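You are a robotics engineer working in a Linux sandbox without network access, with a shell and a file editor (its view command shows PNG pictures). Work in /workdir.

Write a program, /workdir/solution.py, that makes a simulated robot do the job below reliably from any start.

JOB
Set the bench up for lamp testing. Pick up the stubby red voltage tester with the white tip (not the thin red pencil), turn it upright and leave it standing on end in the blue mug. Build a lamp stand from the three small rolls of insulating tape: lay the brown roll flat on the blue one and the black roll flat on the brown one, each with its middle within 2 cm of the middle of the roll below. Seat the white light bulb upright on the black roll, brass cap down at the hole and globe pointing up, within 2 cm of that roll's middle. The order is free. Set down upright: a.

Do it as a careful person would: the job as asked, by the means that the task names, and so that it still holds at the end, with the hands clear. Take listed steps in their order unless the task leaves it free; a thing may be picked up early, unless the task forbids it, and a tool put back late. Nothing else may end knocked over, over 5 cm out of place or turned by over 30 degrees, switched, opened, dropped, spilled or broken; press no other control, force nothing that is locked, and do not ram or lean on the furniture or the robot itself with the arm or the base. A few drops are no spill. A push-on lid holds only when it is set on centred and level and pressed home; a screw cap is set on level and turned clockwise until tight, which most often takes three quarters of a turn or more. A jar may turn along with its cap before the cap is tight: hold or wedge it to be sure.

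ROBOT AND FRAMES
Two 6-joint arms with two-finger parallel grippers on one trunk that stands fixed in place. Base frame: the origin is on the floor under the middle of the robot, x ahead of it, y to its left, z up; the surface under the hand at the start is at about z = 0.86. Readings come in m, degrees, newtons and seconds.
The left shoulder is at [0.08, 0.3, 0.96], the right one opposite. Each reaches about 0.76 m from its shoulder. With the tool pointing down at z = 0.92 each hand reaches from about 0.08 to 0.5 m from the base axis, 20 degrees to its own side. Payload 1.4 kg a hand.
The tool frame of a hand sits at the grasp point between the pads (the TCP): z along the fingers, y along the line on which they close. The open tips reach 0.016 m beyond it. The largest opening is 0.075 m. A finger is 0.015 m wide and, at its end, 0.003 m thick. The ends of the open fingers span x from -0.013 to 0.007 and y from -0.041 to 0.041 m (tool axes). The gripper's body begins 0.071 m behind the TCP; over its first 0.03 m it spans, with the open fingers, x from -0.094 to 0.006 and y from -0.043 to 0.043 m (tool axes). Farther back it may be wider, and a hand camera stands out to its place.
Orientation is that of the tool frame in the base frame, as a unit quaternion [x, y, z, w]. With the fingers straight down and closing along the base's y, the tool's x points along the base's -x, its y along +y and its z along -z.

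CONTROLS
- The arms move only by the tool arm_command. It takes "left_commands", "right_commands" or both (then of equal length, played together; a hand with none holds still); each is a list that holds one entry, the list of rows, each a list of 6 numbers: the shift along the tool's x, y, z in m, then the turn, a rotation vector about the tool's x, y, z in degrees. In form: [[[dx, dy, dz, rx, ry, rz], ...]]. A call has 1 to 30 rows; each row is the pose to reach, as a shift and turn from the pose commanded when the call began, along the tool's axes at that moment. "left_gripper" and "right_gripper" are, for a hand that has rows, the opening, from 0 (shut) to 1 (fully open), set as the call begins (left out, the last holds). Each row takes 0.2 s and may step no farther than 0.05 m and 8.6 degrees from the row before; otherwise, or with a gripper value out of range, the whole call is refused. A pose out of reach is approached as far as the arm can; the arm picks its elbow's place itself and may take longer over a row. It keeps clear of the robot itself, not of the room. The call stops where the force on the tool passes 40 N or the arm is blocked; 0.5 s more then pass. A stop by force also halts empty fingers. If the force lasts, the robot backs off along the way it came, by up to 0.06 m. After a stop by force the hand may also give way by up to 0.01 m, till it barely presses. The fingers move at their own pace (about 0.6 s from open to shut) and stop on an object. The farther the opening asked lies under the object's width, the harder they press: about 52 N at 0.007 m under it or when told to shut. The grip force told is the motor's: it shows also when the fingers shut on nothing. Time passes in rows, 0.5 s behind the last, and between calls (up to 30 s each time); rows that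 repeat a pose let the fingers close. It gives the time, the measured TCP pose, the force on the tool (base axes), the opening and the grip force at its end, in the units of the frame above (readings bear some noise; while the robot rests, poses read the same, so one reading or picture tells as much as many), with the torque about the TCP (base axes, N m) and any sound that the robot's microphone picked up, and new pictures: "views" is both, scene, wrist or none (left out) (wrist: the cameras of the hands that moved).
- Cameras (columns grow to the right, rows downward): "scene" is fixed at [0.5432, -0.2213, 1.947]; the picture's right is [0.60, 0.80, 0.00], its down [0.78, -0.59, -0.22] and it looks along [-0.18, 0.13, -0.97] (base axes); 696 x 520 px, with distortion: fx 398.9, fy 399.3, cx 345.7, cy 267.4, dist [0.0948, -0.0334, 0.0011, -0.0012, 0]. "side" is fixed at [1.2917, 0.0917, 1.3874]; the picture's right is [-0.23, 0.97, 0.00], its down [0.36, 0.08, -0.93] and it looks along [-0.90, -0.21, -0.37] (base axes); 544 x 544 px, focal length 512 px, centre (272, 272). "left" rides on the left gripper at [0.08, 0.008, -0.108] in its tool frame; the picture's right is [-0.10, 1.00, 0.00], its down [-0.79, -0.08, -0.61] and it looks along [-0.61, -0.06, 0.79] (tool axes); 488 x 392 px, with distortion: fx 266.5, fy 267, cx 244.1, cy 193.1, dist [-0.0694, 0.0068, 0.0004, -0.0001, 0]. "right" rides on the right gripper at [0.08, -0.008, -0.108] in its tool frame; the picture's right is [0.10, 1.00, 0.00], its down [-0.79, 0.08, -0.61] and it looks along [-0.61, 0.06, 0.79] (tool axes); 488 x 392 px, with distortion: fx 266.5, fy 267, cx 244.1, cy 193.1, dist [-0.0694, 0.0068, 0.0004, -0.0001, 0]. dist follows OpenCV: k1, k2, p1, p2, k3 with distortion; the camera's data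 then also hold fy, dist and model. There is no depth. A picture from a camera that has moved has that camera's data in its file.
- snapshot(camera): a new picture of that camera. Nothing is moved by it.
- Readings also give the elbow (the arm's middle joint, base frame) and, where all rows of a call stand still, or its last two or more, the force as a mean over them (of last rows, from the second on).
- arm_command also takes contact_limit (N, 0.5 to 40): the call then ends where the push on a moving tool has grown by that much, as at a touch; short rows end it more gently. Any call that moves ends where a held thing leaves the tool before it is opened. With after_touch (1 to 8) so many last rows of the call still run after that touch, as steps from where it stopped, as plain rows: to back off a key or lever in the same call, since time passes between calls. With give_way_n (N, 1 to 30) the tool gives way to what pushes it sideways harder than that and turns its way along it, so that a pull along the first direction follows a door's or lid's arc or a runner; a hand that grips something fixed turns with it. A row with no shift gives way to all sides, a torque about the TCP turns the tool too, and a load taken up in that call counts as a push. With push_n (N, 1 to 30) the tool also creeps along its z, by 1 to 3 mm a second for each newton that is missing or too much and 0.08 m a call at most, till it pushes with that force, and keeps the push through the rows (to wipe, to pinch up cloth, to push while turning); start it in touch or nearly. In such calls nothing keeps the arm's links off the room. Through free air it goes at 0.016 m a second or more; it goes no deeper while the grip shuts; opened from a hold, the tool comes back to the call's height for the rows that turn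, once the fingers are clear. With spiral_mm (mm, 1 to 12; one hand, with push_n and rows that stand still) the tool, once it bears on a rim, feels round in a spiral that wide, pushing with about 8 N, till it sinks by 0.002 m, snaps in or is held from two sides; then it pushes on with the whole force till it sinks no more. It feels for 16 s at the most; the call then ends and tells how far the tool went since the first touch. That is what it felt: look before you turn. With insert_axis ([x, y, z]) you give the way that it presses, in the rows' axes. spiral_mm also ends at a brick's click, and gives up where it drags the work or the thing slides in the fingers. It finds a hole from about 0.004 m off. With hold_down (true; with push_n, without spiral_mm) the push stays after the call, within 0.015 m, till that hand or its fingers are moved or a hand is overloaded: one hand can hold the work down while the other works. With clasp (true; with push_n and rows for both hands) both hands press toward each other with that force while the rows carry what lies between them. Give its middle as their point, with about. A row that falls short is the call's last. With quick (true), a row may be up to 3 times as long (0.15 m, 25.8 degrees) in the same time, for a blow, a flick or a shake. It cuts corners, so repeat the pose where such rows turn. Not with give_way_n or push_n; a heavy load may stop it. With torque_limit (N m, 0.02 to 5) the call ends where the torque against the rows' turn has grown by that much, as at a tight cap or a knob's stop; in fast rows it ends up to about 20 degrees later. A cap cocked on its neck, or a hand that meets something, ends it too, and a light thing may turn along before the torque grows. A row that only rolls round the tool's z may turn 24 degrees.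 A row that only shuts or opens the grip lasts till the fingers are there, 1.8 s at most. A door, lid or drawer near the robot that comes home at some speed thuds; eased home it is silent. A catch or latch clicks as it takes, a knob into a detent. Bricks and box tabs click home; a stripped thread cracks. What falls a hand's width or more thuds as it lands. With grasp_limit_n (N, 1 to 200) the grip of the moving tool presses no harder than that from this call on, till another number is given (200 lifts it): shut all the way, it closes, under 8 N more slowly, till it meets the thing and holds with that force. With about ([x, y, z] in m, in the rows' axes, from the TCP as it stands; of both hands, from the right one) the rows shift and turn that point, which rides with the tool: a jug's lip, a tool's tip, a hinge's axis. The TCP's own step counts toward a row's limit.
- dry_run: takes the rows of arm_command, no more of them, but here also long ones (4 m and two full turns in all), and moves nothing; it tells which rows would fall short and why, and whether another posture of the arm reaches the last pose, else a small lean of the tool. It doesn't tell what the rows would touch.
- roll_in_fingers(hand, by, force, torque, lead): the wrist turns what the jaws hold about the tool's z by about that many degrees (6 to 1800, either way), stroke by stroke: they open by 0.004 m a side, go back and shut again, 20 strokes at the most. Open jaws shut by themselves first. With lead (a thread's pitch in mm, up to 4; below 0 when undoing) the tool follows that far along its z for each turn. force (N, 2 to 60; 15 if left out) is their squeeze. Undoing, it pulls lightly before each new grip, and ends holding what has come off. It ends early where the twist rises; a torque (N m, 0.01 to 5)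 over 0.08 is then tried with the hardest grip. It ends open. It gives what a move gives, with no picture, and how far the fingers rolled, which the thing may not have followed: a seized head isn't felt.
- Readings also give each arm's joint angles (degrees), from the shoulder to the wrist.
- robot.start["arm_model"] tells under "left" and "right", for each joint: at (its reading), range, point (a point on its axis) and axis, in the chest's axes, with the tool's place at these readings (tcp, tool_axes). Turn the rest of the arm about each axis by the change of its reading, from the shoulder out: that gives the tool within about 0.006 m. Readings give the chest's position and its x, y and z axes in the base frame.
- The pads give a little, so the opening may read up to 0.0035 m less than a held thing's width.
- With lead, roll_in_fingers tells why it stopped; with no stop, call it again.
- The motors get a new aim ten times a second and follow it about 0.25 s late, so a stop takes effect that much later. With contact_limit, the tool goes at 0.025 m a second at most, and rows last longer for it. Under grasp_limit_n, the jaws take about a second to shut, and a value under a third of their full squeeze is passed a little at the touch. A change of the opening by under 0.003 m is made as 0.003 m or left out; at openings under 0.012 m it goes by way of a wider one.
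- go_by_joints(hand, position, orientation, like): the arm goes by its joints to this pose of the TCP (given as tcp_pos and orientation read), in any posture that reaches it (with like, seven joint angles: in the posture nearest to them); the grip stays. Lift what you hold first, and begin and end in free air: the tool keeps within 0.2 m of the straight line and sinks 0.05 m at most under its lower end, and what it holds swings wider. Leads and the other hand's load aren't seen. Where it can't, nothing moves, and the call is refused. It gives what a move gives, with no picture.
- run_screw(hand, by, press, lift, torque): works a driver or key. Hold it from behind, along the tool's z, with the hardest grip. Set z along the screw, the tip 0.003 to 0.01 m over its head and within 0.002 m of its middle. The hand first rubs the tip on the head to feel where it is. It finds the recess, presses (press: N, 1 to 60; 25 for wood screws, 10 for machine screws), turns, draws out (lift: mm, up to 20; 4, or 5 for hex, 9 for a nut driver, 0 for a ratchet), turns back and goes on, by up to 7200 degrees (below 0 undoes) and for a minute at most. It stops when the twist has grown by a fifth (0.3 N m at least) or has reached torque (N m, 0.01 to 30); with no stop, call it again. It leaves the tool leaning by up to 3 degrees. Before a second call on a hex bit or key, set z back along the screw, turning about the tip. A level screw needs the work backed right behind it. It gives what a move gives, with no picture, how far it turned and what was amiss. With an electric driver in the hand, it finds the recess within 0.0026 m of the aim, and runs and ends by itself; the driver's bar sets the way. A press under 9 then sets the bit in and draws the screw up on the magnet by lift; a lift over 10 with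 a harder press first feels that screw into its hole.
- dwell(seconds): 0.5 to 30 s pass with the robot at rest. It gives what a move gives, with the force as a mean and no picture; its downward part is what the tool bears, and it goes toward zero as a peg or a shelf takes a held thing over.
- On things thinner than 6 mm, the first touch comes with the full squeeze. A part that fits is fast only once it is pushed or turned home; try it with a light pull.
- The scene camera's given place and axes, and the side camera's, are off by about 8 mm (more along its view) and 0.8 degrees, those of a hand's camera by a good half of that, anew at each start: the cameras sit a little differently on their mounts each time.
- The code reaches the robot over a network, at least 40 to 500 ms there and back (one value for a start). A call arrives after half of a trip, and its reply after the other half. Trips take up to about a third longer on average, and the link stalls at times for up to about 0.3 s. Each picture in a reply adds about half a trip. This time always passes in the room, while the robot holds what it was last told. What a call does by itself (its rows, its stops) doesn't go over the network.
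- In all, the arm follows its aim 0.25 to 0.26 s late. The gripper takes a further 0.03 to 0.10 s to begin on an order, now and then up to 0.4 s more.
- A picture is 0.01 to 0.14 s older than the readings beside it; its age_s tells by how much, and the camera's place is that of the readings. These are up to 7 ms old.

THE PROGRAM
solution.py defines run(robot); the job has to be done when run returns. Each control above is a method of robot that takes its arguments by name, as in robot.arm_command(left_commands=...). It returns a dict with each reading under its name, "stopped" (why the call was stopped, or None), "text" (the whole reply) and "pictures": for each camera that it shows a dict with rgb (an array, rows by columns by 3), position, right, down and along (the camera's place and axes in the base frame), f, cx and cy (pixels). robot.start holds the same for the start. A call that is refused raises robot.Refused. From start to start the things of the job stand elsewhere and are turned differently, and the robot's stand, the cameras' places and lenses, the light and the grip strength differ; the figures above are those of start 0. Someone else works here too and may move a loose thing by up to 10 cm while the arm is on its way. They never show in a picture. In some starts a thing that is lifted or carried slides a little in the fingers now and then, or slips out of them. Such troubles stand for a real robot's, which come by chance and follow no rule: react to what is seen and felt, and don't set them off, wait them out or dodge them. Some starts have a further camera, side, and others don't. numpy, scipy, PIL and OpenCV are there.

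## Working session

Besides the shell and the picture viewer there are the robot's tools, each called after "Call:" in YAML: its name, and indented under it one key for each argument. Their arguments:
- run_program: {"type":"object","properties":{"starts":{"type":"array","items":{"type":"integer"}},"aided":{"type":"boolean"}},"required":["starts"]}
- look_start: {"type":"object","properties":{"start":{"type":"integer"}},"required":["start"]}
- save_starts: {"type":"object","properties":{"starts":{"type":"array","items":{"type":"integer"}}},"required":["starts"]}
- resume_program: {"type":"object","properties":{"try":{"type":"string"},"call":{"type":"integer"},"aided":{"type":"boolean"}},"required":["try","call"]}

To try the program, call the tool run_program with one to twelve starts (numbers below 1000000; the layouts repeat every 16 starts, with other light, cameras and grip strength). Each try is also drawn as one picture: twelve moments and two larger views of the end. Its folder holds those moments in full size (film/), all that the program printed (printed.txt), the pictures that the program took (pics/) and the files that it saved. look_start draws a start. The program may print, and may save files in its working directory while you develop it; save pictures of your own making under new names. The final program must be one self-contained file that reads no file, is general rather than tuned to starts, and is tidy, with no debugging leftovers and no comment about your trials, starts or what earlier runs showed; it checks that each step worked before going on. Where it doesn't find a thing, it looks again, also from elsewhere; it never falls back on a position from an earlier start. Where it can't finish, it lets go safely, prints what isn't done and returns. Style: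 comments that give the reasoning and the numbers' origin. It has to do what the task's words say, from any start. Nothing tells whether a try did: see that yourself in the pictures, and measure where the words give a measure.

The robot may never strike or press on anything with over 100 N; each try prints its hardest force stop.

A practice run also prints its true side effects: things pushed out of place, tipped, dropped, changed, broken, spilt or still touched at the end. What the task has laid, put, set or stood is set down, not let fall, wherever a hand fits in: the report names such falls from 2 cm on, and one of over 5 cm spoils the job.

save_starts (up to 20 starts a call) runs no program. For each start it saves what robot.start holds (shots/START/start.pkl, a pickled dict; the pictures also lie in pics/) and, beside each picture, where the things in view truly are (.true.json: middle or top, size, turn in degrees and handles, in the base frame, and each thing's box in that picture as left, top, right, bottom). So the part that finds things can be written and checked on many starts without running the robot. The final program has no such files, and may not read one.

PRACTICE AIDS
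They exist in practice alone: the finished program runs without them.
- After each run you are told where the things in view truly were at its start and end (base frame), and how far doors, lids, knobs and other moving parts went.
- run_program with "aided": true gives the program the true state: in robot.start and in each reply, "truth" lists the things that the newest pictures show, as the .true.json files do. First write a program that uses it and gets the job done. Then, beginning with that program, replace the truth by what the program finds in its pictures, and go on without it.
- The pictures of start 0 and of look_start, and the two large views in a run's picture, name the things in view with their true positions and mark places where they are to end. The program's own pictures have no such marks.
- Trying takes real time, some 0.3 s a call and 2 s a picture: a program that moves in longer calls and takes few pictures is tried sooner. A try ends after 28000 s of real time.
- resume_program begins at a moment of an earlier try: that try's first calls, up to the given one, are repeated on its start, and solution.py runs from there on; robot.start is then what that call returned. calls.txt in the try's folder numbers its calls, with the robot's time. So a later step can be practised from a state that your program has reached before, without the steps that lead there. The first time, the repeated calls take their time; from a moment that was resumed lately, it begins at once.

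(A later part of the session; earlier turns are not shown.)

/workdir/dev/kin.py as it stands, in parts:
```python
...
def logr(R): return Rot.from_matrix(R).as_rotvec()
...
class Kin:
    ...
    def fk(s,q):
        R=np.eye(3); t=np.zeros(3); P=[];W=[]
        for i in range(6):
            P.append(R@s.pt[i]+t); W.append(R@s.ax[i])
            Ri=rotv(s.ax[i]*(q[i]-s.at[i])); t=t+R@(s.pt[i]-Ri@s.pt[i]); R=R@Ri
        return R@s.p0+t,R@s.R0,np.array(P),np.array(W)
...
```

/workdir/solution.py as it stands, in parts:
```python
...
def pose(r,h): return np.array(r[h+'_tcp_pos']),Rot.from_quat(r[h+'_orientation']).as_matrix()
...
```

```bash
cd /workdir; ls runs/002_start0 runs/002_start0/*/ | head -80; cut -c1-260 runs/002_start0/printed.txt
```

```text
runs/002_start0:
calls.txt
film
film.png
log.pkl
pics
printed.txt
solution.py

runs/002_start0/film/:
00_0s.png
01_5s.png
02_7s.png
03_12s.png
04_18s.png
05_23s.png
06_31s.png
07_32s.png
08_34s.png
09_37s.png
10_43s.png
11_43s.png

runs/002_start0/pics/:
000_left.json
000_left.png
000_right.json
000_right.png
000_scene.json
000_scene.png
000_side.json
000_side.png
003_right.json
003_right.png
003_scene.json
003_scene.png
004_right.json
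004_right.png
004_scene.json
004_scene.png
005_right.json
005_right.png
005_scene.json
005_scene.png
030_right.json
030_right.png
031_right.json
031_right.png
032_right.json
032_right.png
032_scene.json
032_scene.png
033_right.json
033_right.png
033_scene.json
033_scene.png
034_right.json
034_right.png
034_scene.json
034_scene.png
035_right.json
035_right.png
035_scene.json
035_scene.png
036_right.json
036_right.png
036_scene.json
036_scene.png
037_right.json
037_right.png
037_scene.json
037_scene.png
038_right.json
038_right.png
038_scene.json
038_scene.png
039_right.json
039_right.png
left cmd [0.3983 0.3029 0.9766] err mm [-1.5  1.2 -4.5] rot [0.1142 0.9164 0.1177] F [-3.4, -0.7, -4.2] None 1.2 0.0749
time: 1.2
left_tcp_pos: [0.3968, 0.3041, 0.9721]
left_orientation: [-0.001, 1.0, 0.004, -0.005]
left_wrist_force: [-3.4, -0.7, -4.2]
left_moment: [-0.02, -0.09, 0.04]
left_gripper_width: 0.0749
left_gripper_force: 0.0
left_joint angles: [-0.4, 24.9, 0.0, 76.0, 79.6, 90.4, -0.3]
left_elbow: [0.1911, 0.301, 1.2001]
right_tcp_pos: [0.398, -0.3007, 0.8852]
right_orientation: [0.0, 1.0, 0.004, 0.003]
right_wrist_force: [0.5, -0.4, 0.4]
right_moment: [0.0, 0.03, 0.02]
right_gripper_width: 0.0749
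right_gripper_force: 0.1
right_joint angles: [-0.3, 26.7, 0.0, 93.3, 59.8, 89.6, -0.3]
right_elbow: [0.198, -0.3008, 1.196]
left joints allow a turn about the tool's z of: [120.0, -120.0]
chest position: [-0.0, -0.0, 0.9601]
chest axes: [[1.0, 0.0, 0.0], [0.0, 1.0, 0.0], [0.0, 0.0, 1.0]]
dict_keys(['stopped', 'text', 'time', 'left_tcp_pos', 'left_orientation', 'left_wrist_force', 'left_moment', 'left_gripper_width', 'left_gripper_force', 'left_joint angles', 'left_elbow', 'right_tcp_pos', 'right_orientation', 'right_wrist_force', 'right_moment
left cmd [0.3 0.5 1. ] err mm [-3.7  0.  -3.3] rot [-0.3716  1.0766  0.0313] F [2.5, 1.0, 0.7] None 3.4 0.0749
right cmd [ 0.398  -0.3005  0.9752] err mm [-1.9 -0.1 -5.3] rot [-0.1146  0.9167  0.0033] F [-2.1, -0.7, -3.0] None 4.5 0.0749
right cmd [ 0.532 -0.203  0.99 ] err mm [-2.3 -0.8  2.8] rot [ 0.1383  0.2937 -0.1722] F [-10.6, -1.9, -4.9] None 6.4 0.0749
right cmd [ 0.532 -0.203  0.93 ] err mm [-0.1  0.  -2.1] rot [ 0.0545  0.8724 -0.0597] F [4.3, 0.5, 1.7] None 7.4 0.0749
[ 0.5317 -0.2029  0.9279]
right cmd [ 0.532 -0.201  0.93 ] err mm [-0.4 -0.7 -2.4] rot [ 0.0658  0.7609 -0.0622] F [4.1, 0.4, 1.4] None 10.8 0.0749
right cmd [ 0.532 -0.199  0.93 ] err mm [-0.8 -0.6 -2.5] rot [-0.1307  0.8533  0.2495] F [-0.7, -1.1, 0.1] None 11.7 0.0749
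right cmd [ 0.532 -0.197  0.93 ] err mm [-1.3 -0.4 -2.4] rot [-0.0057  0.7292  0.2831] F [0.7, -0.6, -0.6] None 12.4 0.0749
right cmd [ 0.532 -0.195  0.93 ] err mm [-1.7 -0.9 -2.5] rot [-0.0057  0.7292  0.2831] F [0.1, -1.0, -0.2] None 13.2 0.0749
right cmd [ 0.532 -0.197  0.93 ] err mm [-1.5  0.5 -2.2] rot [-0.0057  0.7292  0.2831] F [0.4, -0.3, -0.2] None 14.0 0.0749
right cmd [ 0.532 -0.199  0.93 ] err mm [-1.2  0.9 -2.2] rot [-0.0701  0.747   0.0244] F [2.0, 0.7, -0.4] None 14.8 0.0749
right cmd [ 0.532 -0.201  0.93 ] err mm [-0.9  2.5 -2.1] rot [-0.0701  0.747   0.0244] F [2.8, 0.6, 0.6] None 15.5 0.0749
right cmd [ 0.532 -0.203  0.93 ] err mm [-0.7  2.6 -2.4] rot [-0.1814  0.7357 -0.0002] F [4.4, 1.1, 1.0] None 16.3 0.0749
right cmd [ 0.532 -0.205  0.93 ] err mm [-1.   1.6 -3.8] rot [-0.304   0.8359 -0.0224] F [5.1, 1.7, 0.9] None 17.1 0.0749
right cmd [ 0.532 -0.207  0.93 ] err mm [-0.9  1.2 -4.3] rot [-0.3154  0.9474 -0.0199] F [4.4, 1.2, 0.6] None 17.9 0.0749
right cmd [ 0.532 -0.203  0.932] err mm [-1.5 -1.2 -6.2] rot [-0.34    0.9448  0.0914] F [0.6, 0.5, -1.7] None 18.6 0.0749
right cmd [ 0.532 -0.203  0.934] err mm [-1.8 -1.1 -7.7] rot [-0.3514  1.0563  0.0939] F [-2.5, -0.1, -2.2] None 19.4 0.0749
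right cmd [ 0.532 -0.203  0.936] err mm [-1.7 -1.  -8.2] rot [-0.34    0.9448  0.0914] F [-2.5, 0.1, -2.2] None 20.2 0.0749
right cmd [ 0.532 -0.203  0.938] err mm [-1.1 -1.2 -7.9] rot [-0.34    0.9448  0.0914] F [-0.5, -0.7, -2.7] None 20.9 0.0749
right cmd [ 0.532 -0.203  0.936] err mm [-1.1 -0.9 -6. ] rot [-0.34    0.9448  0.0914] F [-0.1, 0.6, -0.9] None 21.7 0.0749
right cmd [ 0.532 -0.203  0.934] err mm [-0.8 -1.1 -3.9] rot [-0.3287  0.8333  0.0889] F [3.4, 1.0, 0.1] None 22.5 0.0749
right cmd [ 0.532 -0.203  0.932] err mm [ 0.1 -0.8 -1.7] rot [-0.3037  0.5864  0.0952] F [6.1, 0.9, 1.9] None 23.3 0.0749
right cmd [ 0.532 -0.203  0.93 ] err mm [-0.2 -0.5 -1.7] rot [-0.3037  0.5864  0.0952] F [5.1, 1.6, 1.5] None 24.0 0.0749
right cmd [ 0.532 -0.203  0.928] err mm [-0.2 -0.9 -2. ] rot [-0.1923  0.5977  0.1199] F [7.3, 1.8, 2.3] None 24.8 0.0749
right cmd [ 0.532 -0.203  0.926] err mm [ 0.3 -0.4 -0.8] rot [-0.2923  0.4749  0.0927] F [3.5, 0.2, 1.5] None 25.6 0.0749
right cmd [ 0.532 -0.203  0.93 ] err mm [ 0.  -0.9 -4.9] rot [-0.0563  0.6116  0.0333] F [1.2, 0.7, -0.5] None 26.9 0.0378
right cmd [ 0.532 -0.203  0.93 ] err mm [ 0.  -0.5 -4.8] rot [-0.1923  0.5977  0.1199] F [4.1, 0.9, -0.4] None 27.9 0.0
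right cmd [ 0.532 -0.203  0.96 ] err mm [ 0.9 -1.5 -2.4] rot [-0.2628  0.5576 -0.0179] F [5.1, 1.2, 1.8] None 29.1 0.0749
right cmd [ 0.6  -0.3   1.05] err mm [-4.3  2.8 -2.4] rot [-0.3704  0.2544  0.1832] F [-9.2, 0.4, -4.5] None 30.7 0.0749
right cmd [ 0.64  -0.334  0.98 ] err mm [-5.   1.3  0.4] rot [-0.0623  0.3554 -0.0859] F [-6.9, 0.9, -1.1] None 32.0 0.0749
right cmd [ 0.6 -0.2  1.1] err mm [ 2.3 -0.1 -4.5] rot [-0.0111  1.0562  0.1395] F [2.7, -0.2, -0.8] None 34.0 0.0749
right cmd [ 0.6 -0.2  1.1] err mm [-0.8  1.1  6.2] rot [-0.0742 -0.4667 -0.0158] F [-0.6, 1.3, 2.6] None 37.3 0.0749
right cmd [ 0.5 -0.2  1.1] err mm [ 0.  -0.7  1.4] rot [ 0.6749 -0.2958 -0.1664] F [-6.4, -2.6, -5.4] None 40.9 0.0749
right cmd [ 0.4 -0.2  1. ] err mm [ 3.3 -2.1  5.5] rot [-0.0916 -1.0631  0.0002] F [0.6, -0.6, 1.4] None 42.6 0.0749
dict_keys(['stopped', 'text', 'taken', 'truth', 'pictures'])
{'stopped': None, 'text': 'right hand would fall short: row 1 (row 1: joint 4 at its end (1 is at the shoulder); short by 0.242 m and 0.0 degrees; no clear posture reaches the last pose from here)', 'right hand would fall short': 'row 1 (row 1: joint 4 at its 
```

```bash
cd /workdir; cat > dev/mont.py <<'EOF'
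import sys, cv2, numpy as np
def mont(files,out,cols=3,scale=1.0):
    ims=[cv2.imread(f) if isinstance(f,str) else f for f in files]
    for i,(f,im) in enumerate(zip(files,ims)):
        if scale!=1: ims[i]=im=cv2.resize(im,None,fx=scale,fy=scale,interpolation=cv2.INTER_AREA if scale<1 else cv2.INTER_CUBIC)
        if isinstance(f,str): cv2.putText(im,f.split('/')[-1][:-4],(4,14),0,0.5,(0,0,255),1)
    h=max(i.shape[0] for i in ims); w=max(i.shape[1] for i in ims); rows=-(-len(ims)//cols)
    C=np.zeros((rows*h,cols*w,3),np.uint8)
    for k,im in enumerate(ims): C[k//cols*h:k//cols*h+im.shape[0],k%cols*w:k%cols*w+im.shape[1]]=im
    cv2.imwrite(out,C)
if __name__=='__main__':
    mont(sys.argv[4:],sys.argv[1],int(sys.argv[2]),float(sys.argv[3]))
EOF
python3 dev/mont.py v/a.png 3 1 runs/002_start0/pics/0{03,04,05,30,31,32,33,34,35,37,38}_right.png; python3 dev/mont.py v/b.png 2 1 runs/002_start0/film/{03,07,08,09}*.png; python3 -c "
from PIL import Image; print(Image.open('/workdir/runs/002_start0/film/03_12s.png').size)"
```

```text
(640, 400)
```

View /workdir/v/a.png

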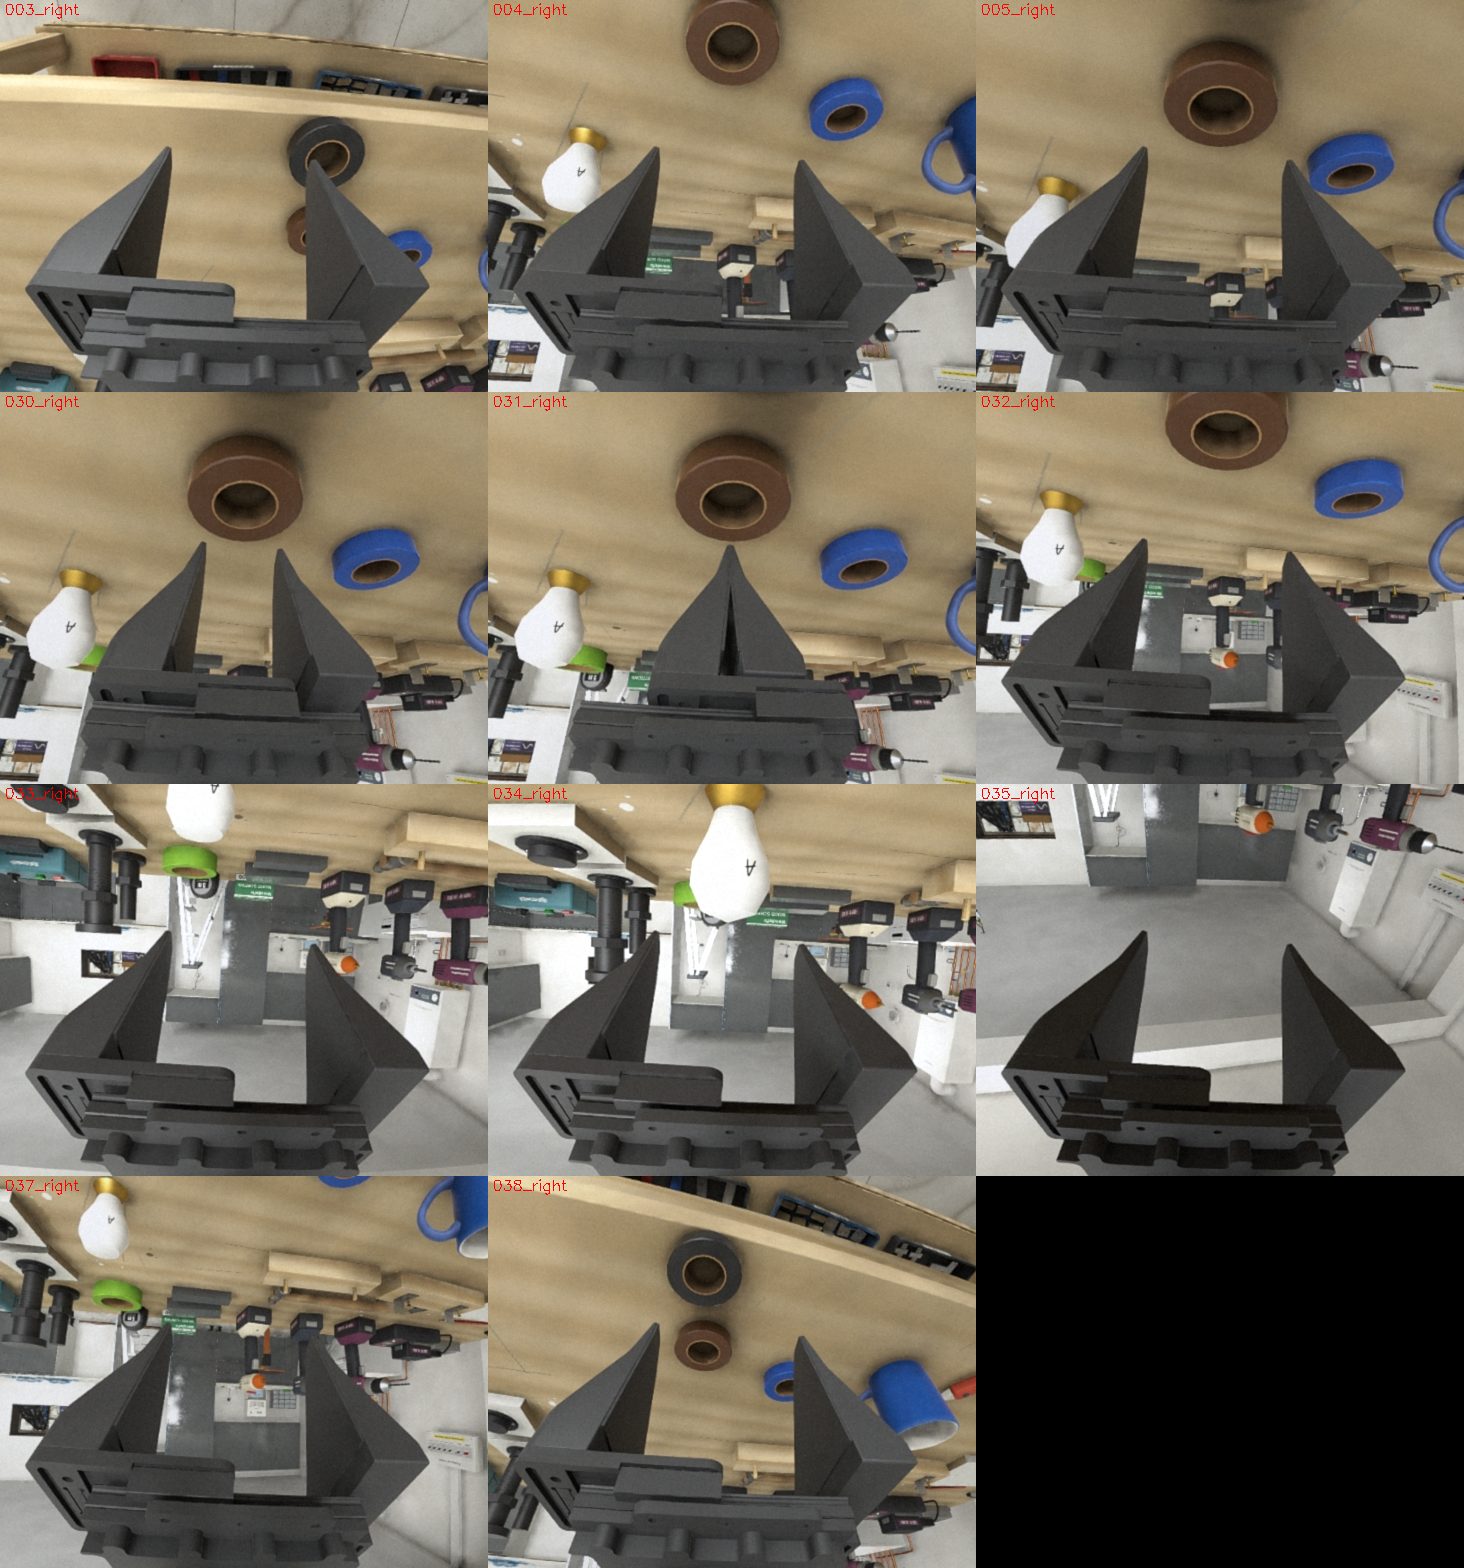

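View /workdir/v/b.png

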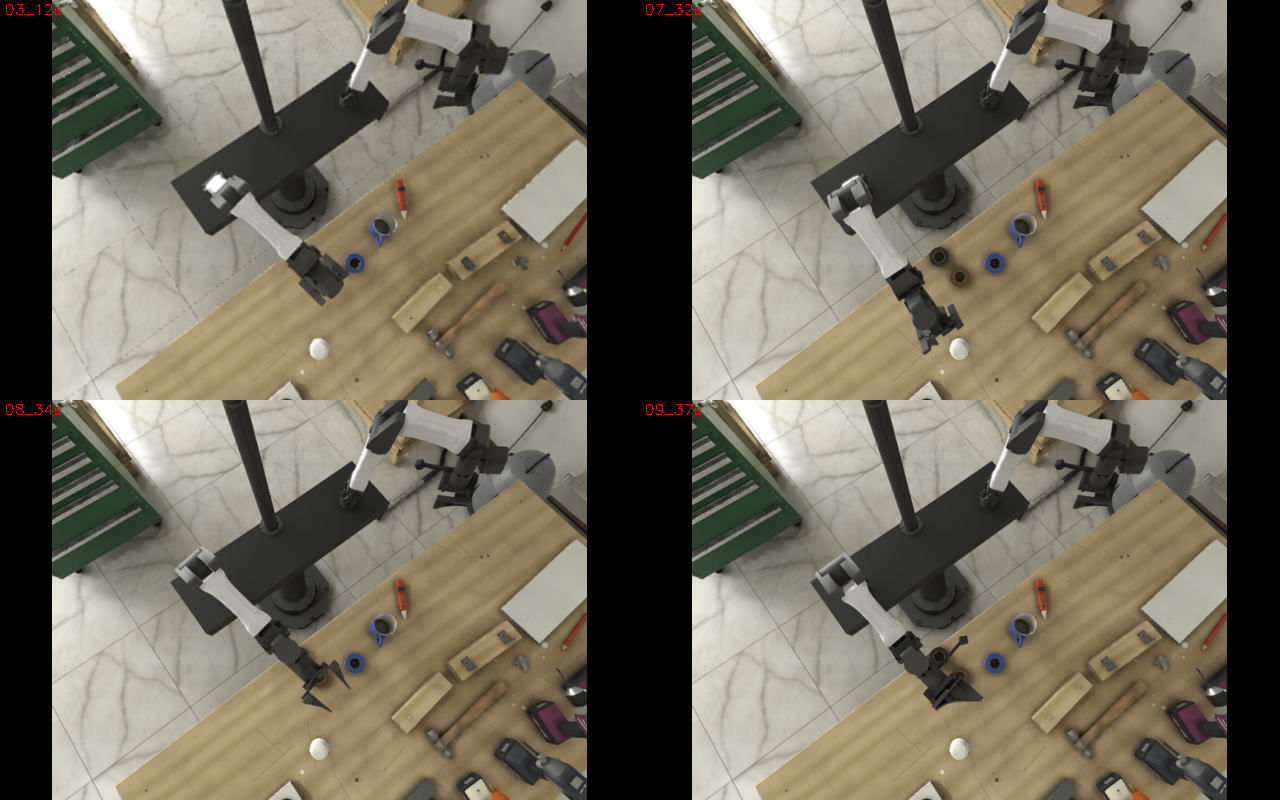

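```bash
cd /workdir; python3 -c "
import sys; sys.path.insert(0,'dev')
from kin import *
import pickle, cv2
np.set_printoptions(precision=4,suppress=True,linewidth=170)
ims={'left':[],'right':[]}
for s in range(16):
    d=pickle.load(open(f'shots/{s}/start.pkl','rb'))
    for h in ('left','right'):
        p=d['pictures'][h]; R=Rot.from_quat(d[h+'_orientation']).as_matrix(); t=np.array(d[h+'_tcp_pos'])
        if h=='right' or s<3: print(s,h,R.T@(p['position']-t),R.T@p['along'],R.T@p['right'],p['f'],p['fy'],p['cx'],p['cy'],p['dist'],d[h+'_gripper_width'])
        ims[h].append(cv2.resize(p['rgb'][125:215,140:340,::-1],None,fx=2,fy=2,interpolation=cv2.INTER_CUBIC))
from mont import mont
mont(ims['right']+ims['left'],'v/a.png',4)
"
```

```text
0 left [ 0.0799  0.0081 -0.108 ] [-0.609  -0.0599  0.7909] [-0.0987  0.9951 -0.0005] 266.5 267.0 244.1 193.1 [-0.0694  0.0068  0.0004 -0.0001  0.    ] 0.0749
0 right [ 0.0801 -0.0075 -0.1071] [-0.6085  0.058   0.7915] [0.0964 0.9953 0.0012] 266.5 267.0 244.1 193.1 [-0.0694  0.0068  0.0004 -0.0001  0.    ] 0.0749
1 left [ 0.0793  0.0081 -0.1081] [-0.6094 -0.0595  0.7906] [-0.0975  0.9952 -0.0002] 266.5 267.0 244.1 193.1 [-0.0694  0.0068  0.0004 -0.0001  0.    ] 0.075
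1 right [ 0.0786 -0.0075 -0.1058] [-0.6087  0.06    0.7912] [ 0.0972  0.9953 -0.0006] 266.5 267.0 244.1 193.1 [-0.0694  0.0068  0.0004 -0.0001  0.    ] 0.075
2 left [ 0.08    0.0076 -0.1084] [-0.6082 -0.0579  0.7916] [-0.097   0.9952 -0.0016] 266.5 267.0 244.1 193.1 [-0.0694  0.0068  0.0004 -0.0001  0.    ] 0.075
2 right [ 0.0799 -0.0082 -0.1064] [-0.6093  0.0617  0.7905] [ 0.0986  0.995  -0.0016] 266.5 267.0 244.1 193.1 [-0.0694  0.0068  0.0004 -0.0001  0.    ] 0.075
3 right [ 0.0795 -0.008  -0.1068] [-0.609   0.0575  0.791 ] [0.0963 0.9953 0.0019] 266.5 267.0 244.1 193.1 [-0.0694  0.0068  0.0004 -0.0001  0.    ] 0.0751
4 right [ 0.0797 -0.0076 -0.1069] [-0.609   0.0594  0.791 ] [0.0971 0.9952 0.    ] 266.5 267.0 244.1 193.1 [-0.0694  0.0068  0.0004 -0.0001  0.    ] 0.075
5 right [ 0.08   -0.0075 -0.1066] [-0.6076  0.0589  0.792 ] [0.0982 0.9951 0.0013] 266.5 267.0 244.1 193.1 [-0.0694  0.0068  0.0004 -0.0001  0.    ] 0.075
6 right [ 0.0799 -0.0075 -0.1069] [-0.6063  0.0594  0.793 ] [0.0981 0.9951 0.0004] 266.5 267.0 244.1 193.1 [-0.0694  0.0068  0.0004 -0.0001  0.    ] 0.0749
7 right [ 0.0798 -0.0081 -0.1068] [-0.6108  0.059   0.7897] [0.0974 0.9953 0.0009] 266.5 267.0 244.1 193.1 [-0.0694  0.0068  0.0004 -0.0001  0.    ] 0.0749
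8 right [ 0.0794 -0.008  -0.1065] [-0.6082  0.0584  0.7917] [0.0973 0.9952 0.0015] 266.5 267.0 244.1 193.1 [-0.0694  0.0068  0.0004 -0.0001  0.    ] 0.0749
9 right [ 0.0797 -0.0081 -0.1069] [-0.6084  0.0581  0.7915] [0.0979 0.9952 0.002 ] 266.5 267.0 244.1 193.1 [-0.0694  0.0068  0.0004 -0.0001  0.    ] 0.075
10 right [ 0.0798 -0.0082 -0.1065] [-0.6085  0.0576  0.7913] [0.0958 0.9954 0.0013] 266.5 267.0 244.1 193.1 [-0.0694  0.0068  0.0004 -0.0001  0.    ] 0.075
11 right [ 0.0801 -0.0075 -0.1068] [-0.6099  0.0609  0.7902] [ 0.0969  0.9953 -0.002 ] 266.5 267.0 244.1 193.1 [-0.0694  0.0068  0.0004 -0.0001  0.    ] 0.075
12 right [ 0.0802 -0.0076 -0.1073] [-0.6094  0.0595  0.7905] [ 0.0971  0.9953 -0.0002] 266.5 267.0 244.1 193.1 [-0.0694  0.0068  0.0004 -0.0001  0.    ] 0.0749
13 right [ 0.0801 -0.0081 -0.1067] [-0.6101  0.0599  0.79  ] [ 0.0969  0.9953 -0.0007] 266.5 267.0 244.1 193.1 [-0.0694  0.0068  0.0004 -0.0001  0.    ] 0.0749
14 right [ 0.0798 -0.0074 -0.1069] [-0.6089  0.0594  0.7909] [0.099  0.995  0.0015] 266.5 267.0 244.1 193.1 [-0.0694  0.0068  0.0004 -0.0001  0.    ] 0.075
15 right [ 0.0797 -0.0073 -0.1069] [-0.609   0.0605  0.7909] [ 0.0984  0.9952 -0.0002] 266.5 267.0 244.1 193.1 [-0.0694  0.0068  0.0004 -0.0001  0.    ] 0.075
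```

View /workdir/v/a.png

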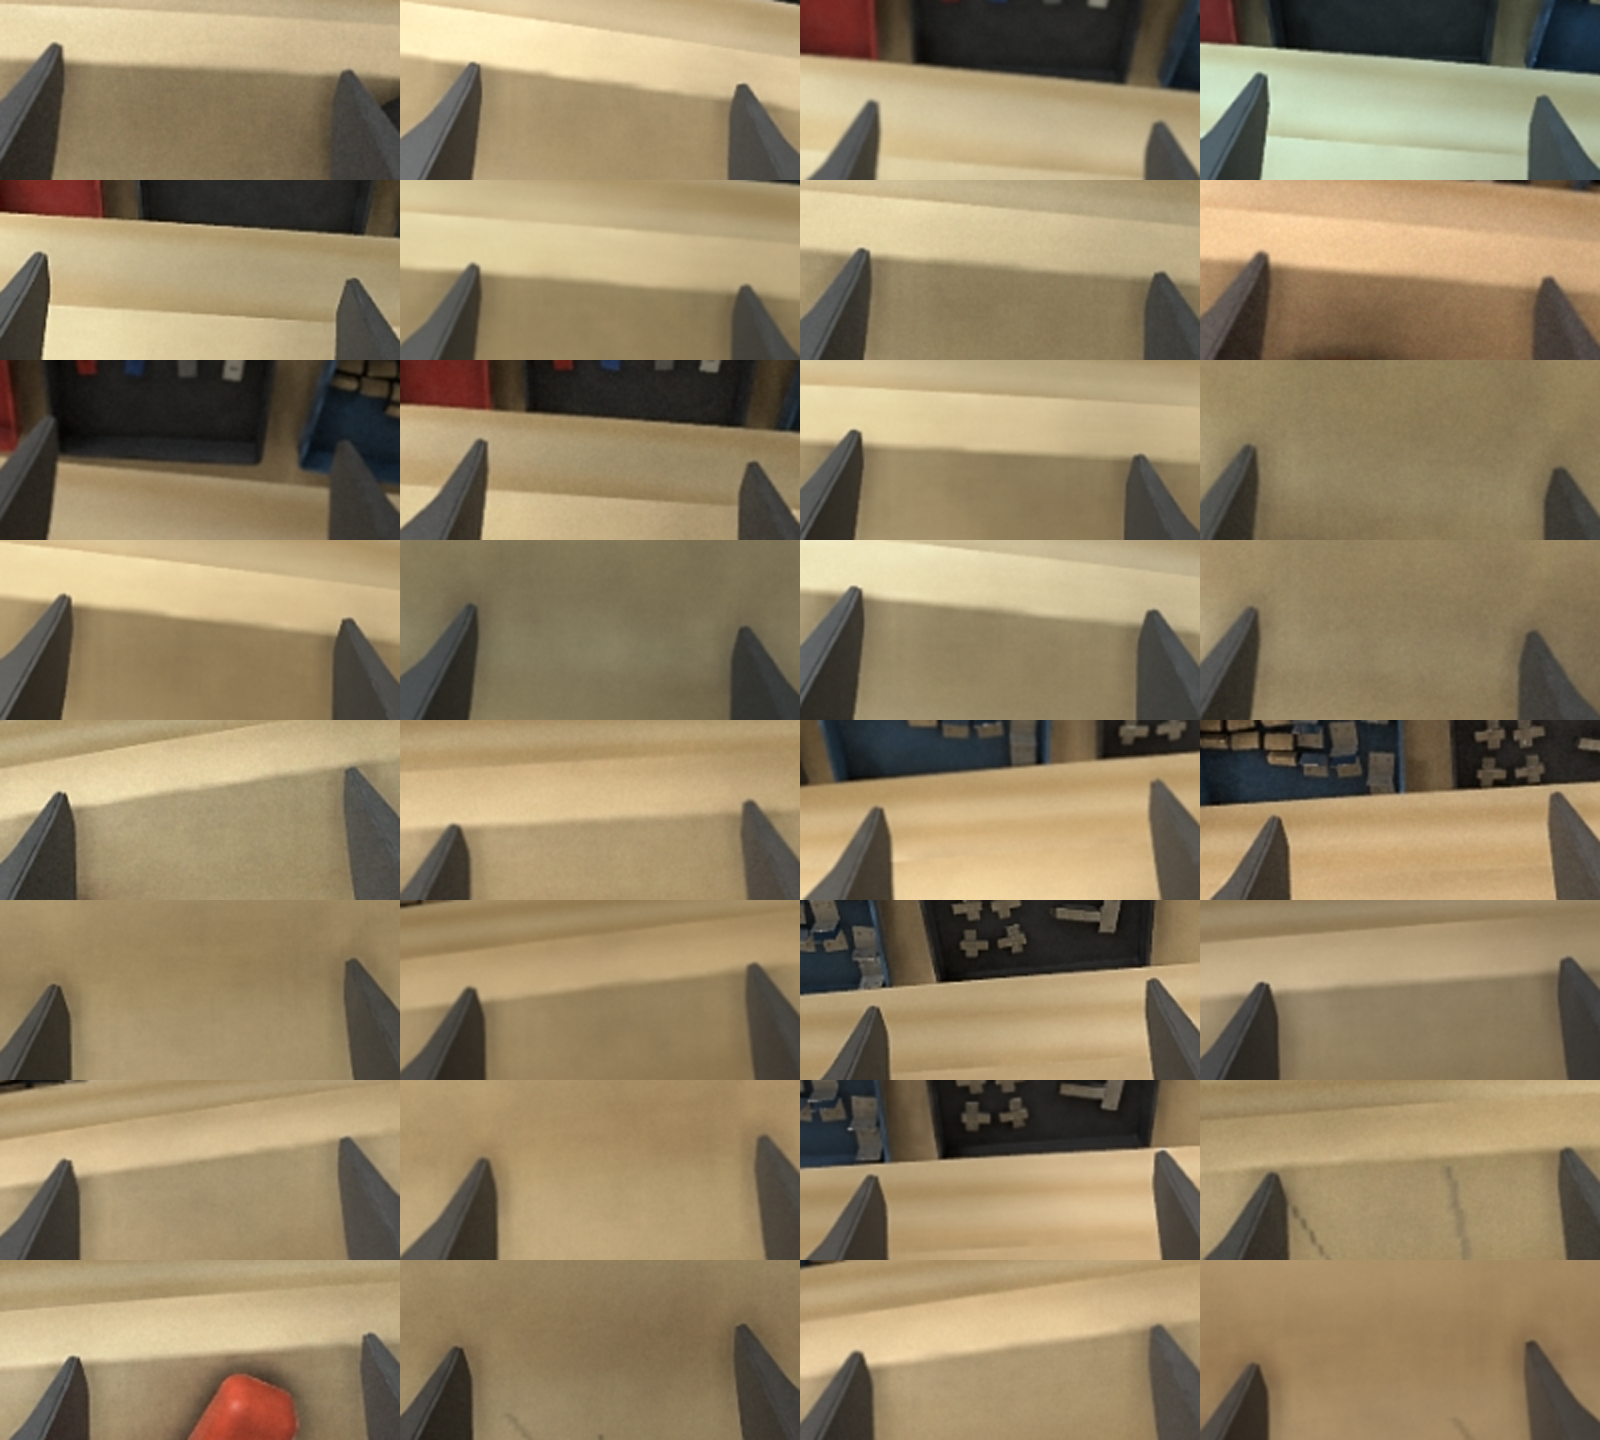

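```bash
cd /workdir; python3 -c "
import sys; sys.path.insert(0,'dev')
from kin import *
import pickle
np.set_printoptions(precision=4,suppress=True,linewidth=170)
for s in (0,4,6):
  d=pickle.load(open(f'shots/{s}/start.pkl','rb'))
  for h in ('left','right'):
    k=Kin(d,h)
    p,R,P,W=k.fk(np.radians([0,0,90,90,90,0]))
    print(s,h,p,'\n',np.c_[P,W] if s==0 else '',R.ravel())
    for q in ([10,0,90,90,90,0],[0,0,90,90,100,0],[0,0,90,90,90,10]):
        if s==0: p,R,P,W=k.fk(np.radians(q)); print(q,p,R[:,0],R[:,2])
L=pickle.load(open('runs/002_start0/log.pkl','rb'))
d=pickle.load(open(f'shots/0/start.pkl','rb'))
for h,p,R,r in L[::4]:
    k=Kin(d,h); q=np.radians(np.array(r[h+'_joint angles'])[k.idx]); pp,RR,_,_=k.fk(q)
    print((pp-r[h+'_tcp_pos'])*1000, np.degrees(logr(RR@Rot.from_quat(r[h+'_orientation']).as_matrix().T)))
print(L[4][3]['truth'][2], L[4][3]['pictures'].keys())
"
```

```text
0 left [0.281  0.3001 1.0438] 
 [[ 0.06    0.3     0.9192  0.      0.     -1.    ]
 [ 0.08    0.3     0.9601 -0.      1.      0.    ]
 [ 0.08    0.3     1.224  -0.      1.      0.    ]
 [ 0.3251  0.3     1.2841 -0.      1.      0.    ]
 [ 0.3645  0.3001  1.2101  1.      0.     -0.0001]
 [ 0.3251  0.3     1.1748  0.0001  0.0001  1.    ]] [-1.      0.     -0.0001  0.      1.     -0.0001  0.0001 -0.0001 -1.    ]
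[10, 0, 90, 90, 90, 0] [0.2777 0.2617 1.0438] [-0.9848  0.1737  0.0001] [-0.0001 -0.0001 -1.    ]
[0, 0, 90, 90, 100, 0] [0.281  0.3289 1.0464] [-1.      0.      0.0001] [-0.0001  0.1735 -0.9848]
[0, 0, 90, 90, 90, 10] [0.2817 0.2924 1.0438] [-0.9848 -0.1736  0.0001] [-0.0001 -0.0001 -1.    ]
0 right [ 0.281  -0.3     1.0438] 
 [[ 0.06   -0.3     0.9192  0.      0.      1.    ]
 [ 0.08   -0.3     0.9601 -0.      1.      0.    ]
 [ 0.08   -0.3     1.224  -0.      1.     -0.    ]
 [ 0.325  -0.3     1.2841 -0.      1.      0.    ]
 [ 0.3645 -0.3     1.2101 -1.     -0.     -0.0001]
 [ 0.325  -0.3     1.1748  0.      0.0001 -1.    ]] [-1.      0.      0.      0.      1.      0.0001 -0.      0.0001 -1.    ]
[10, 0, 90, 90, 90, 0] [ 0.2777 -0.2616  1.0438] [-0.9848 -0.1736 -0.    ] [ 0.      0.0001 -1.    ]
[0, 0, 90, 90, 100, 0] [ 0.281  -0.3288  1.0463] [-1.  0. -0.] [ 0.     -0.1736 -0.9848]
[0, 0, 90, 90, 90, 10] [ 0.2817 -0.2923  1.0438] [-0.9848  0.1737 -0.    ] [ 0.      0.0001 -1.    ]
4 left [0.2811 0.2998 1.0437] 
  [-1.      0.     -0.0002  0.      1.     -0.      0.0002 -0.     -1.    ]
4 right [ 0.2811 -0.3002  1.0437] 
  [-1.     -0.0001  0.0001 -0.0001  1.     -0.0001 -0.0001 -0.0001 -1.    ]
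6 left [0.281  0.3    1.0438] 
  [-1.      0.0001 -0.      0.0001  1.     -0.0001  0.     -0.0001 -1.    ]
6 right [ 0.281  -0.2999  1.0437] 
  [-1.      0.      0.0001  0.      1.     -0.0001 -0.0001 -0.0001 -1.    ]
[ 0.1671 -0.301   0.1706] [-0.0678 -0.0633 -0.0175]
[ 0.1021 -0.2493  0.4484] [ 0.0288 -0.1424 -0.0603]
[0.1132 0.1159 0.8476] [-0.0683 -0.0323 -0.0237]
[ 0.1449 -0.2619  0.3074] [ 0.0773 -0.0445 -0.0268]
[-0.2212  0.1699  0.1467] [-0.0347 -0.0143  0.0348]
[-0.0895 -0.4542  0.0665] [-0.0175  0.0128 -0.0607]
[-0.3877 -0.1332 -0.004 ] [0.0059 0.0772 0.0347]
[-0.0473 -0.1101 -0.4374] [-0.0364  0.1435  0.1119]
[ 0.1581  0.2335 -0.2121] [-0.0136 -0.0281 -0.0229]
{'name': 'roll of insulating tape', 'centre': [0.532, -0.203, 0.869], 'size': [0.068, 0.068, 0.019], 'yaw': -6.0, 'tilt': 0, 'foot_top_z': [0.86, 0.879]} dict_keys(['scene', 'right'])
```

```bash
cd /workdir; cat > dev/p1_geom.py <<'EOF'
import math

import cv2
import numpy as np
from scipy.spatial.transform import Rotation

# ----------------------------------------------------------------------------- geometry

UP = np.array([0.0, 0.0, 1.0])
TABLE = 0.86                       # height of the bench top, from the job's description
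POINT_DOWN = np.diag([-1.0, 1.0, -1.0])


def unit(v):
    return v / np.linalg.norm(v, axis=-1, keepdims=True)


def turn(vector):
    """Rotation matrix of a rotation vector in radians."""
    return cv2.Rodrigues(np.asarray(vector, float))[0]


def turn_vector(matrix):
    return Rotation.from_matrix(matrix).as_rotvec()


def about(axis, degrees):
    """Rotation about the x, y or z axis (0, 1, 2)."""
    return turn(np.eye(3)[axis] * math.radians(degrees))


def swing_onto(a, b):
    """The smallest rotation that takes unit vector a to unit vector b."""
    axis = np.cross(a, b)
    sine = np.linalg.norm(axis)
    return turn(axis / sine * math.atan2(sine, a @ b)) if sine > 1e-9 else np.eye(3)


def heading(v):
    return math.degrees(math.atan2(v[1], v[0]))


def level(degrees):
    """Horizontal unit vector with the given heading."""
    return np.array([math.cos(math.radians(degrees)), math.sin(math.radians(degrees)), 0.0])


def angle_between(a, b):
    return math.degrees(math.acos(np.clip(a @ b, -1.0, 1.0)))


def apart(a, b):
    """Horizontal distance."""
    return math.hypot(a[0] - b[0], a[1] - b[1])


class Pose:
    """A place p and the axes R (columns) of a frame."""

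    def __init__(self, p, R=np.eye(3)):
        self.p, self.R = np.array(p, float), np.array(R, float)

    def __matmul__(self, other):
        return Pose(self.p + self.R @ other.p, self.R @ other.R)

    def inverse(self):
        return Pose(-self.R.T @ self.p, self.R.T)

    def apply(self, points):
        return np.asarray(points) @ self.R.T + self.p

    def shifted(self, shift):
        return Pose(self.p + shift, self.R)


def tool_axes(head, tilt, swing=0.0, roll=0.0):
    """Fingers leaning `tilt` degrees from straight down toward `head`, then swung to the
    left of that and rolled about themselves: the order of the arm's own wrist joints."""
    return about(2, head) @ about(1, -tilt) @ about(0, swing) @ POINT_DOWN @ about(2, roll)


def wrist_angles(R, head):
    """Tilt, swing and roll that give the axes R in tool_axes(head, ...)."""
    R = about(2, -head) @ R
    x, z = R[:, 0], R[:, 2]
    tilt = math.atan2(z[0], -z[2])
    x0 = np.array([-math.cos(tilt), 0.0, -math.sin(tilt)])
    roll = math.atan2(x @ np.cross(z, x0), x @ x0)
    return np.degrees([tilt, math.asin(np.clip(z[1], -1.0, 1.0)), roll])


class Arm:
    """Closed-form kinematics. The lengths are those between the axes in start["arm_model"]."""

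    UPPER, FORE, FORE_KINK = 0.264, 0.2522, 13.76
    SHOULDER_OUT, WRIST_DROP, WRIST_TO_TCP = 0.02, 0.074, np.array([0.044, 0.0, 0.1663])

    def __init__(self, start, name):
        chest, model = np.array(start["chest position"]), start["arm_model"][name]
        self.foot = chest + [*model["point"][0][:2], 0.0]      # on the first axis, at shoulder height

    def head_to(self, point):
        return heading(point - self.foot)

    def posture(self, pose):
        """Returns (slack, elbow, wrist). Slack is the room in degrees to the nearest joint
        limit, and negative out of reach; 1 mm short of full stretch counts as 1 degree."""
        centre = pose.p - pose.R @ self.WRIST_TO_TCP
        head = self.head_to(centre)
        tilt, swing, roll = wrist_angles(pose.R, head)
        out = apart(centre, self.foot) - self.SHOULDER_OUT - self.WRIST_DROP * math.sin(math.radians(tilt))
        rise = centre[2] - self.foot[2] + self.WRIST_DROP * math.cos(math.radians(tilt))
        a, b, span = self.UPPER, self.FORE, math.hypot(out, rise)
        bend = math.acos(np.clip((span ** 2 - a * a - b * b) / (2 * a * b), -1.0, 1.0))
        lean = math.atan2(out, rise) - math.atan2(b * math.sin(bend), a + b * math.cos(bend))
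        q2, q3 = math.degrees(lean), math.degrees(bend) + self.FORE_KINK
        q4 = 180.0 - tilt - q2 - q3
        slack = min(1000 * (a + b - span), q2 + 88, 118 - q2, 175 - q3, 88 - abs(q4),
                    88 - abs(swing), 118 - abs(roll))
        shoulder = self.foot + self.SHOULDER_OUT * level(head)
        elbow = shoulder + a * (math.sin(lean) * level(head) + math.cos(lean) * UP)
        return slack, elbow, shoulder + out * level(head) + rise * UP

    def polar(self, pose):
        head = self.head_to(pose.p)
        return np.array([head, apart(pose.p, self.foot), pose.p[2], *wrist_angles(pose.R, head)])

    def from_polar(self, c):
        return Pose([*(self.foot + c[1] * level(c[0]))[:2], c[2]], tool_axes(c[0], *c[3:]))

    def between(self, a, b, step=0.025, step_degrees=6.0):
        """Poses from a (left out) to b. Blending in polar coordinates round the arm's first
        axis keeps the way within reach, and never rolls the wrist through its stop."""
        ca, cb = self.polar(a), self.polar(b)
        d = cb - ca
        length = math.hypot(math.radians(d[0]) * max(ca[1], cb[1]), d[1], d[2])
        angle = abs(d[0]) + np.linalg.norm(d[3:])
        n = max(1, math.ceil(max(length / step, angle / step_degrees)))
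        return [self.from_polar(ca + d * i / n) for i in range(1, n + 1)]
EOF
cat > dev/collect.py <<'EOF'
import pickle
def rd(r,h): return Pose(r[h+'_tcp_pos'],Rotation.from_quat(r[h+'_orientation']).as_matrix())
def run(robot):
    LOG=[]; rng=np.random.default_rng(int(robot.start['left_tcp_pos'][0]*1e4+robot.start['right_tcp_pos'][1]*-1e4))
    aim={h:rd(robot.start,h) for h in ('left','right')}; arm={h:Arm(robot.start,h) for h in aim}
    def go(h,*goals,views=None,tag='',grip=None):
        path=[]; a=aim[h]
        for g in goals: path+=arm[h].between(a,g); a=g
        path+=[a]
        bad=min(arm[h].posture(p)[0] for p in path)
        while path:
            part,path=path[:30],path[30:]
            inv=aim[h].inverse(); rows=[[*map(float,(inv@p).p),*map(float,np.degrees(turn_vector((inv@p).R)))] for p in part]
            kw={h+'_commands':[rows]}
            if views and not path: kw['views']=views
            if grip is not None: kw[h+'_gripper']=grip
            r=robot.arm_command(**kw); aim[h]=part[-1]
            if r['stopped']: print('STOP',r['stopped'])
        print(tag,h,round(bad),np.round(1000*(rd(r,h).p-a.p),1))
        if views: LOG.append((tag,h,a.p,a.R,r))
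    def reach(h,p,tilt,dh=0,swing=0,roll=0,m=10):
        while True:
            P=Pose(p,tool_axes(arm[h].head_to(np.array(p))+dh,tilt,swing,roll))
            if arm[h].posture(P)[0]>m or tilt>95: return P,tilt
            tilt+=2
    def high(h,P):
        c=arm[h].polar(P); c[2]=1.08; c[1]=min(c[1],0.5); c[3]=max(c[3],50); c[4]=c[5]=0
        return arm[h].from_polar(c)
    park={h:arm[h].from_polar([s*65,0.3,1.02,15,0,0]) for h,s in (('left',1),('right',-1))}
    for h in aim:
        c=arm[h].polar(aim[h]); c1=c+[0,0,0.07,0,0,0]; c2=c1.copy(); c2[1:4]=0.3,1.02,15
        go(h,arm[h].from_polar(c1),arm[h].from_polar(c2),park[h],views='both',tag='park')
    T=robot.start['truth']
    for h in ('right','left'):
        for th in T:
            n=th['name']; c=np.array(th['centre'])
            if h=='right' and n.startswith('roll'):
                _,t0=reach(h,c+[0,0,0.012],rng.choice([0,10,20,30,40]),m=14)
                seq=[(t0,0.07,0.04),(t0,0.03,0.03)]; base=c+[0,0,0.012]
            elif h=='right' and n.startswith('lamp'):
                _,t0=reach(h,c+[0,0,0.02],rng.choice([20,40,60]),m=14)
                seq=[(t0,0.10,0.03),(t0,0.05,0.02)]; base=c+[0,0,0.025]
            elif h=='left' and n=='mug':
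                base=c-0.019*level(th['yaw']); base[2]=1.04; seq=[(55,0.14,-0.05),(50,0.1,0.0)]
            elif h=='left' and n=='voltage pen':
                base=c+[0,0,0.012]; _,t0=reach(h,base,0,m=14); seq=[(t0,0.08,0.05),(t0,0.05,0.02)]
            else: continue
            for k,(t,back,up) in enumerate(seq):
                R=tool_axes(arm[h].head_to(base),t); p=base-back*R[:,2]+up*UP+np.r_[rng.normal(0,0.008,2),0]
                P,_=reach(h,p,t,m=6)
                if k==0: go(h,high(h,aim[h]),high(h,P),P,views='wrist',tag=n)
                else: go(h,P,views='wrist',tag=n)
        go(h,high(h,aim[h]),high(h,park[h]),park[h],views='wrist',tag='park',grip=0.5)
    pickle.dump((robot.start,LOG),open('log.pkl','wb'))
EOF
cat dev/p1_geom.py dev/collect.py > solution.py
python3 -c "
import sys; sys.path.insert(0,'dev')
from p1_geom import *
import pickle
L=pickle.load(open('runs/002_start0/log.pkl','rb'))
d=pickle.load(open(f'shots/0/start.pkl','rb'))
for h,p,R,r in L[::5]:
    A=Arm(d,h); P=Pose(r[h+'_tcp_pos'],Rotation.from_quat(r[h+'_orientation']).as_matrix())
    print(A.posture(P)[:2], r[h+'_elbow'], r[h+'_joint angles'], np.abs(A.from_polar(A.polar(P)).R-P.R).max())
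"
```

```text
(np.float64(8.358309320997364), array([0.19131309, 0.30098231, 1.19948375])) [0.1911, 0.301, 1.2001] [-0.4, 24.9, 0.0, 76.0, 79.6, 90.4, -0.3] 1.1102230246251565e-16
(np.float64(38.70882551384916), array([ 0.22759705, -0.26527157,  1.17654274])) [0.228, -0.2651, 1.1761] [11.7, 34.9, 0.0, 71.5, 49.3, 89.9, 0.2] 1.1102230246251565e-16
(np.float64(38.643060952307835), array([ 0.22729393, -0.26377511,  1.17653322])) [0.2268, -0.2639, 1.176] [12.2, 34.9, 0.0, 71.5, 49.4, 90.1, 0.5] 1.1102230246251565e-16
(np.float64(38.85985017004914), array([ 0.22729456, -0.26581083,  1.176825  ])) [0.2269, -0.266, 1.1769] [11.5, 34.8, 0.0, 72.0, 49.2, 90.1, -0.2] 1.1102230246251565e-16
(np.float64(38.01095712137838), array([ 0.22734528, -0.26580362,  1.17678942])) [0.2269, -0.266, 1.1769] [11.5, 34.8, 0.0, 71.1, 50.0, 90.1, -0.2] 2.220446049250313e-16
(np.float64(39.49017393468965), array([ 0.22734471, -0.26603235,  1.17682157])) [0.2269, -0.266, 1.1769] [11.5, 34.8, 0.0, 72.3, 48.5, 90.0, -0.2] 1.1102230246251565e-16
(np.float64(57.92970673057668), array([ 0.13004117, -0.28696157,  1.21907878])) [0.1299, -0.287, 1.2193] [10.6, 11.2, 0.0, 109.8, -30.0, 90.6, 0.2] 9.367506770274758e-17
```

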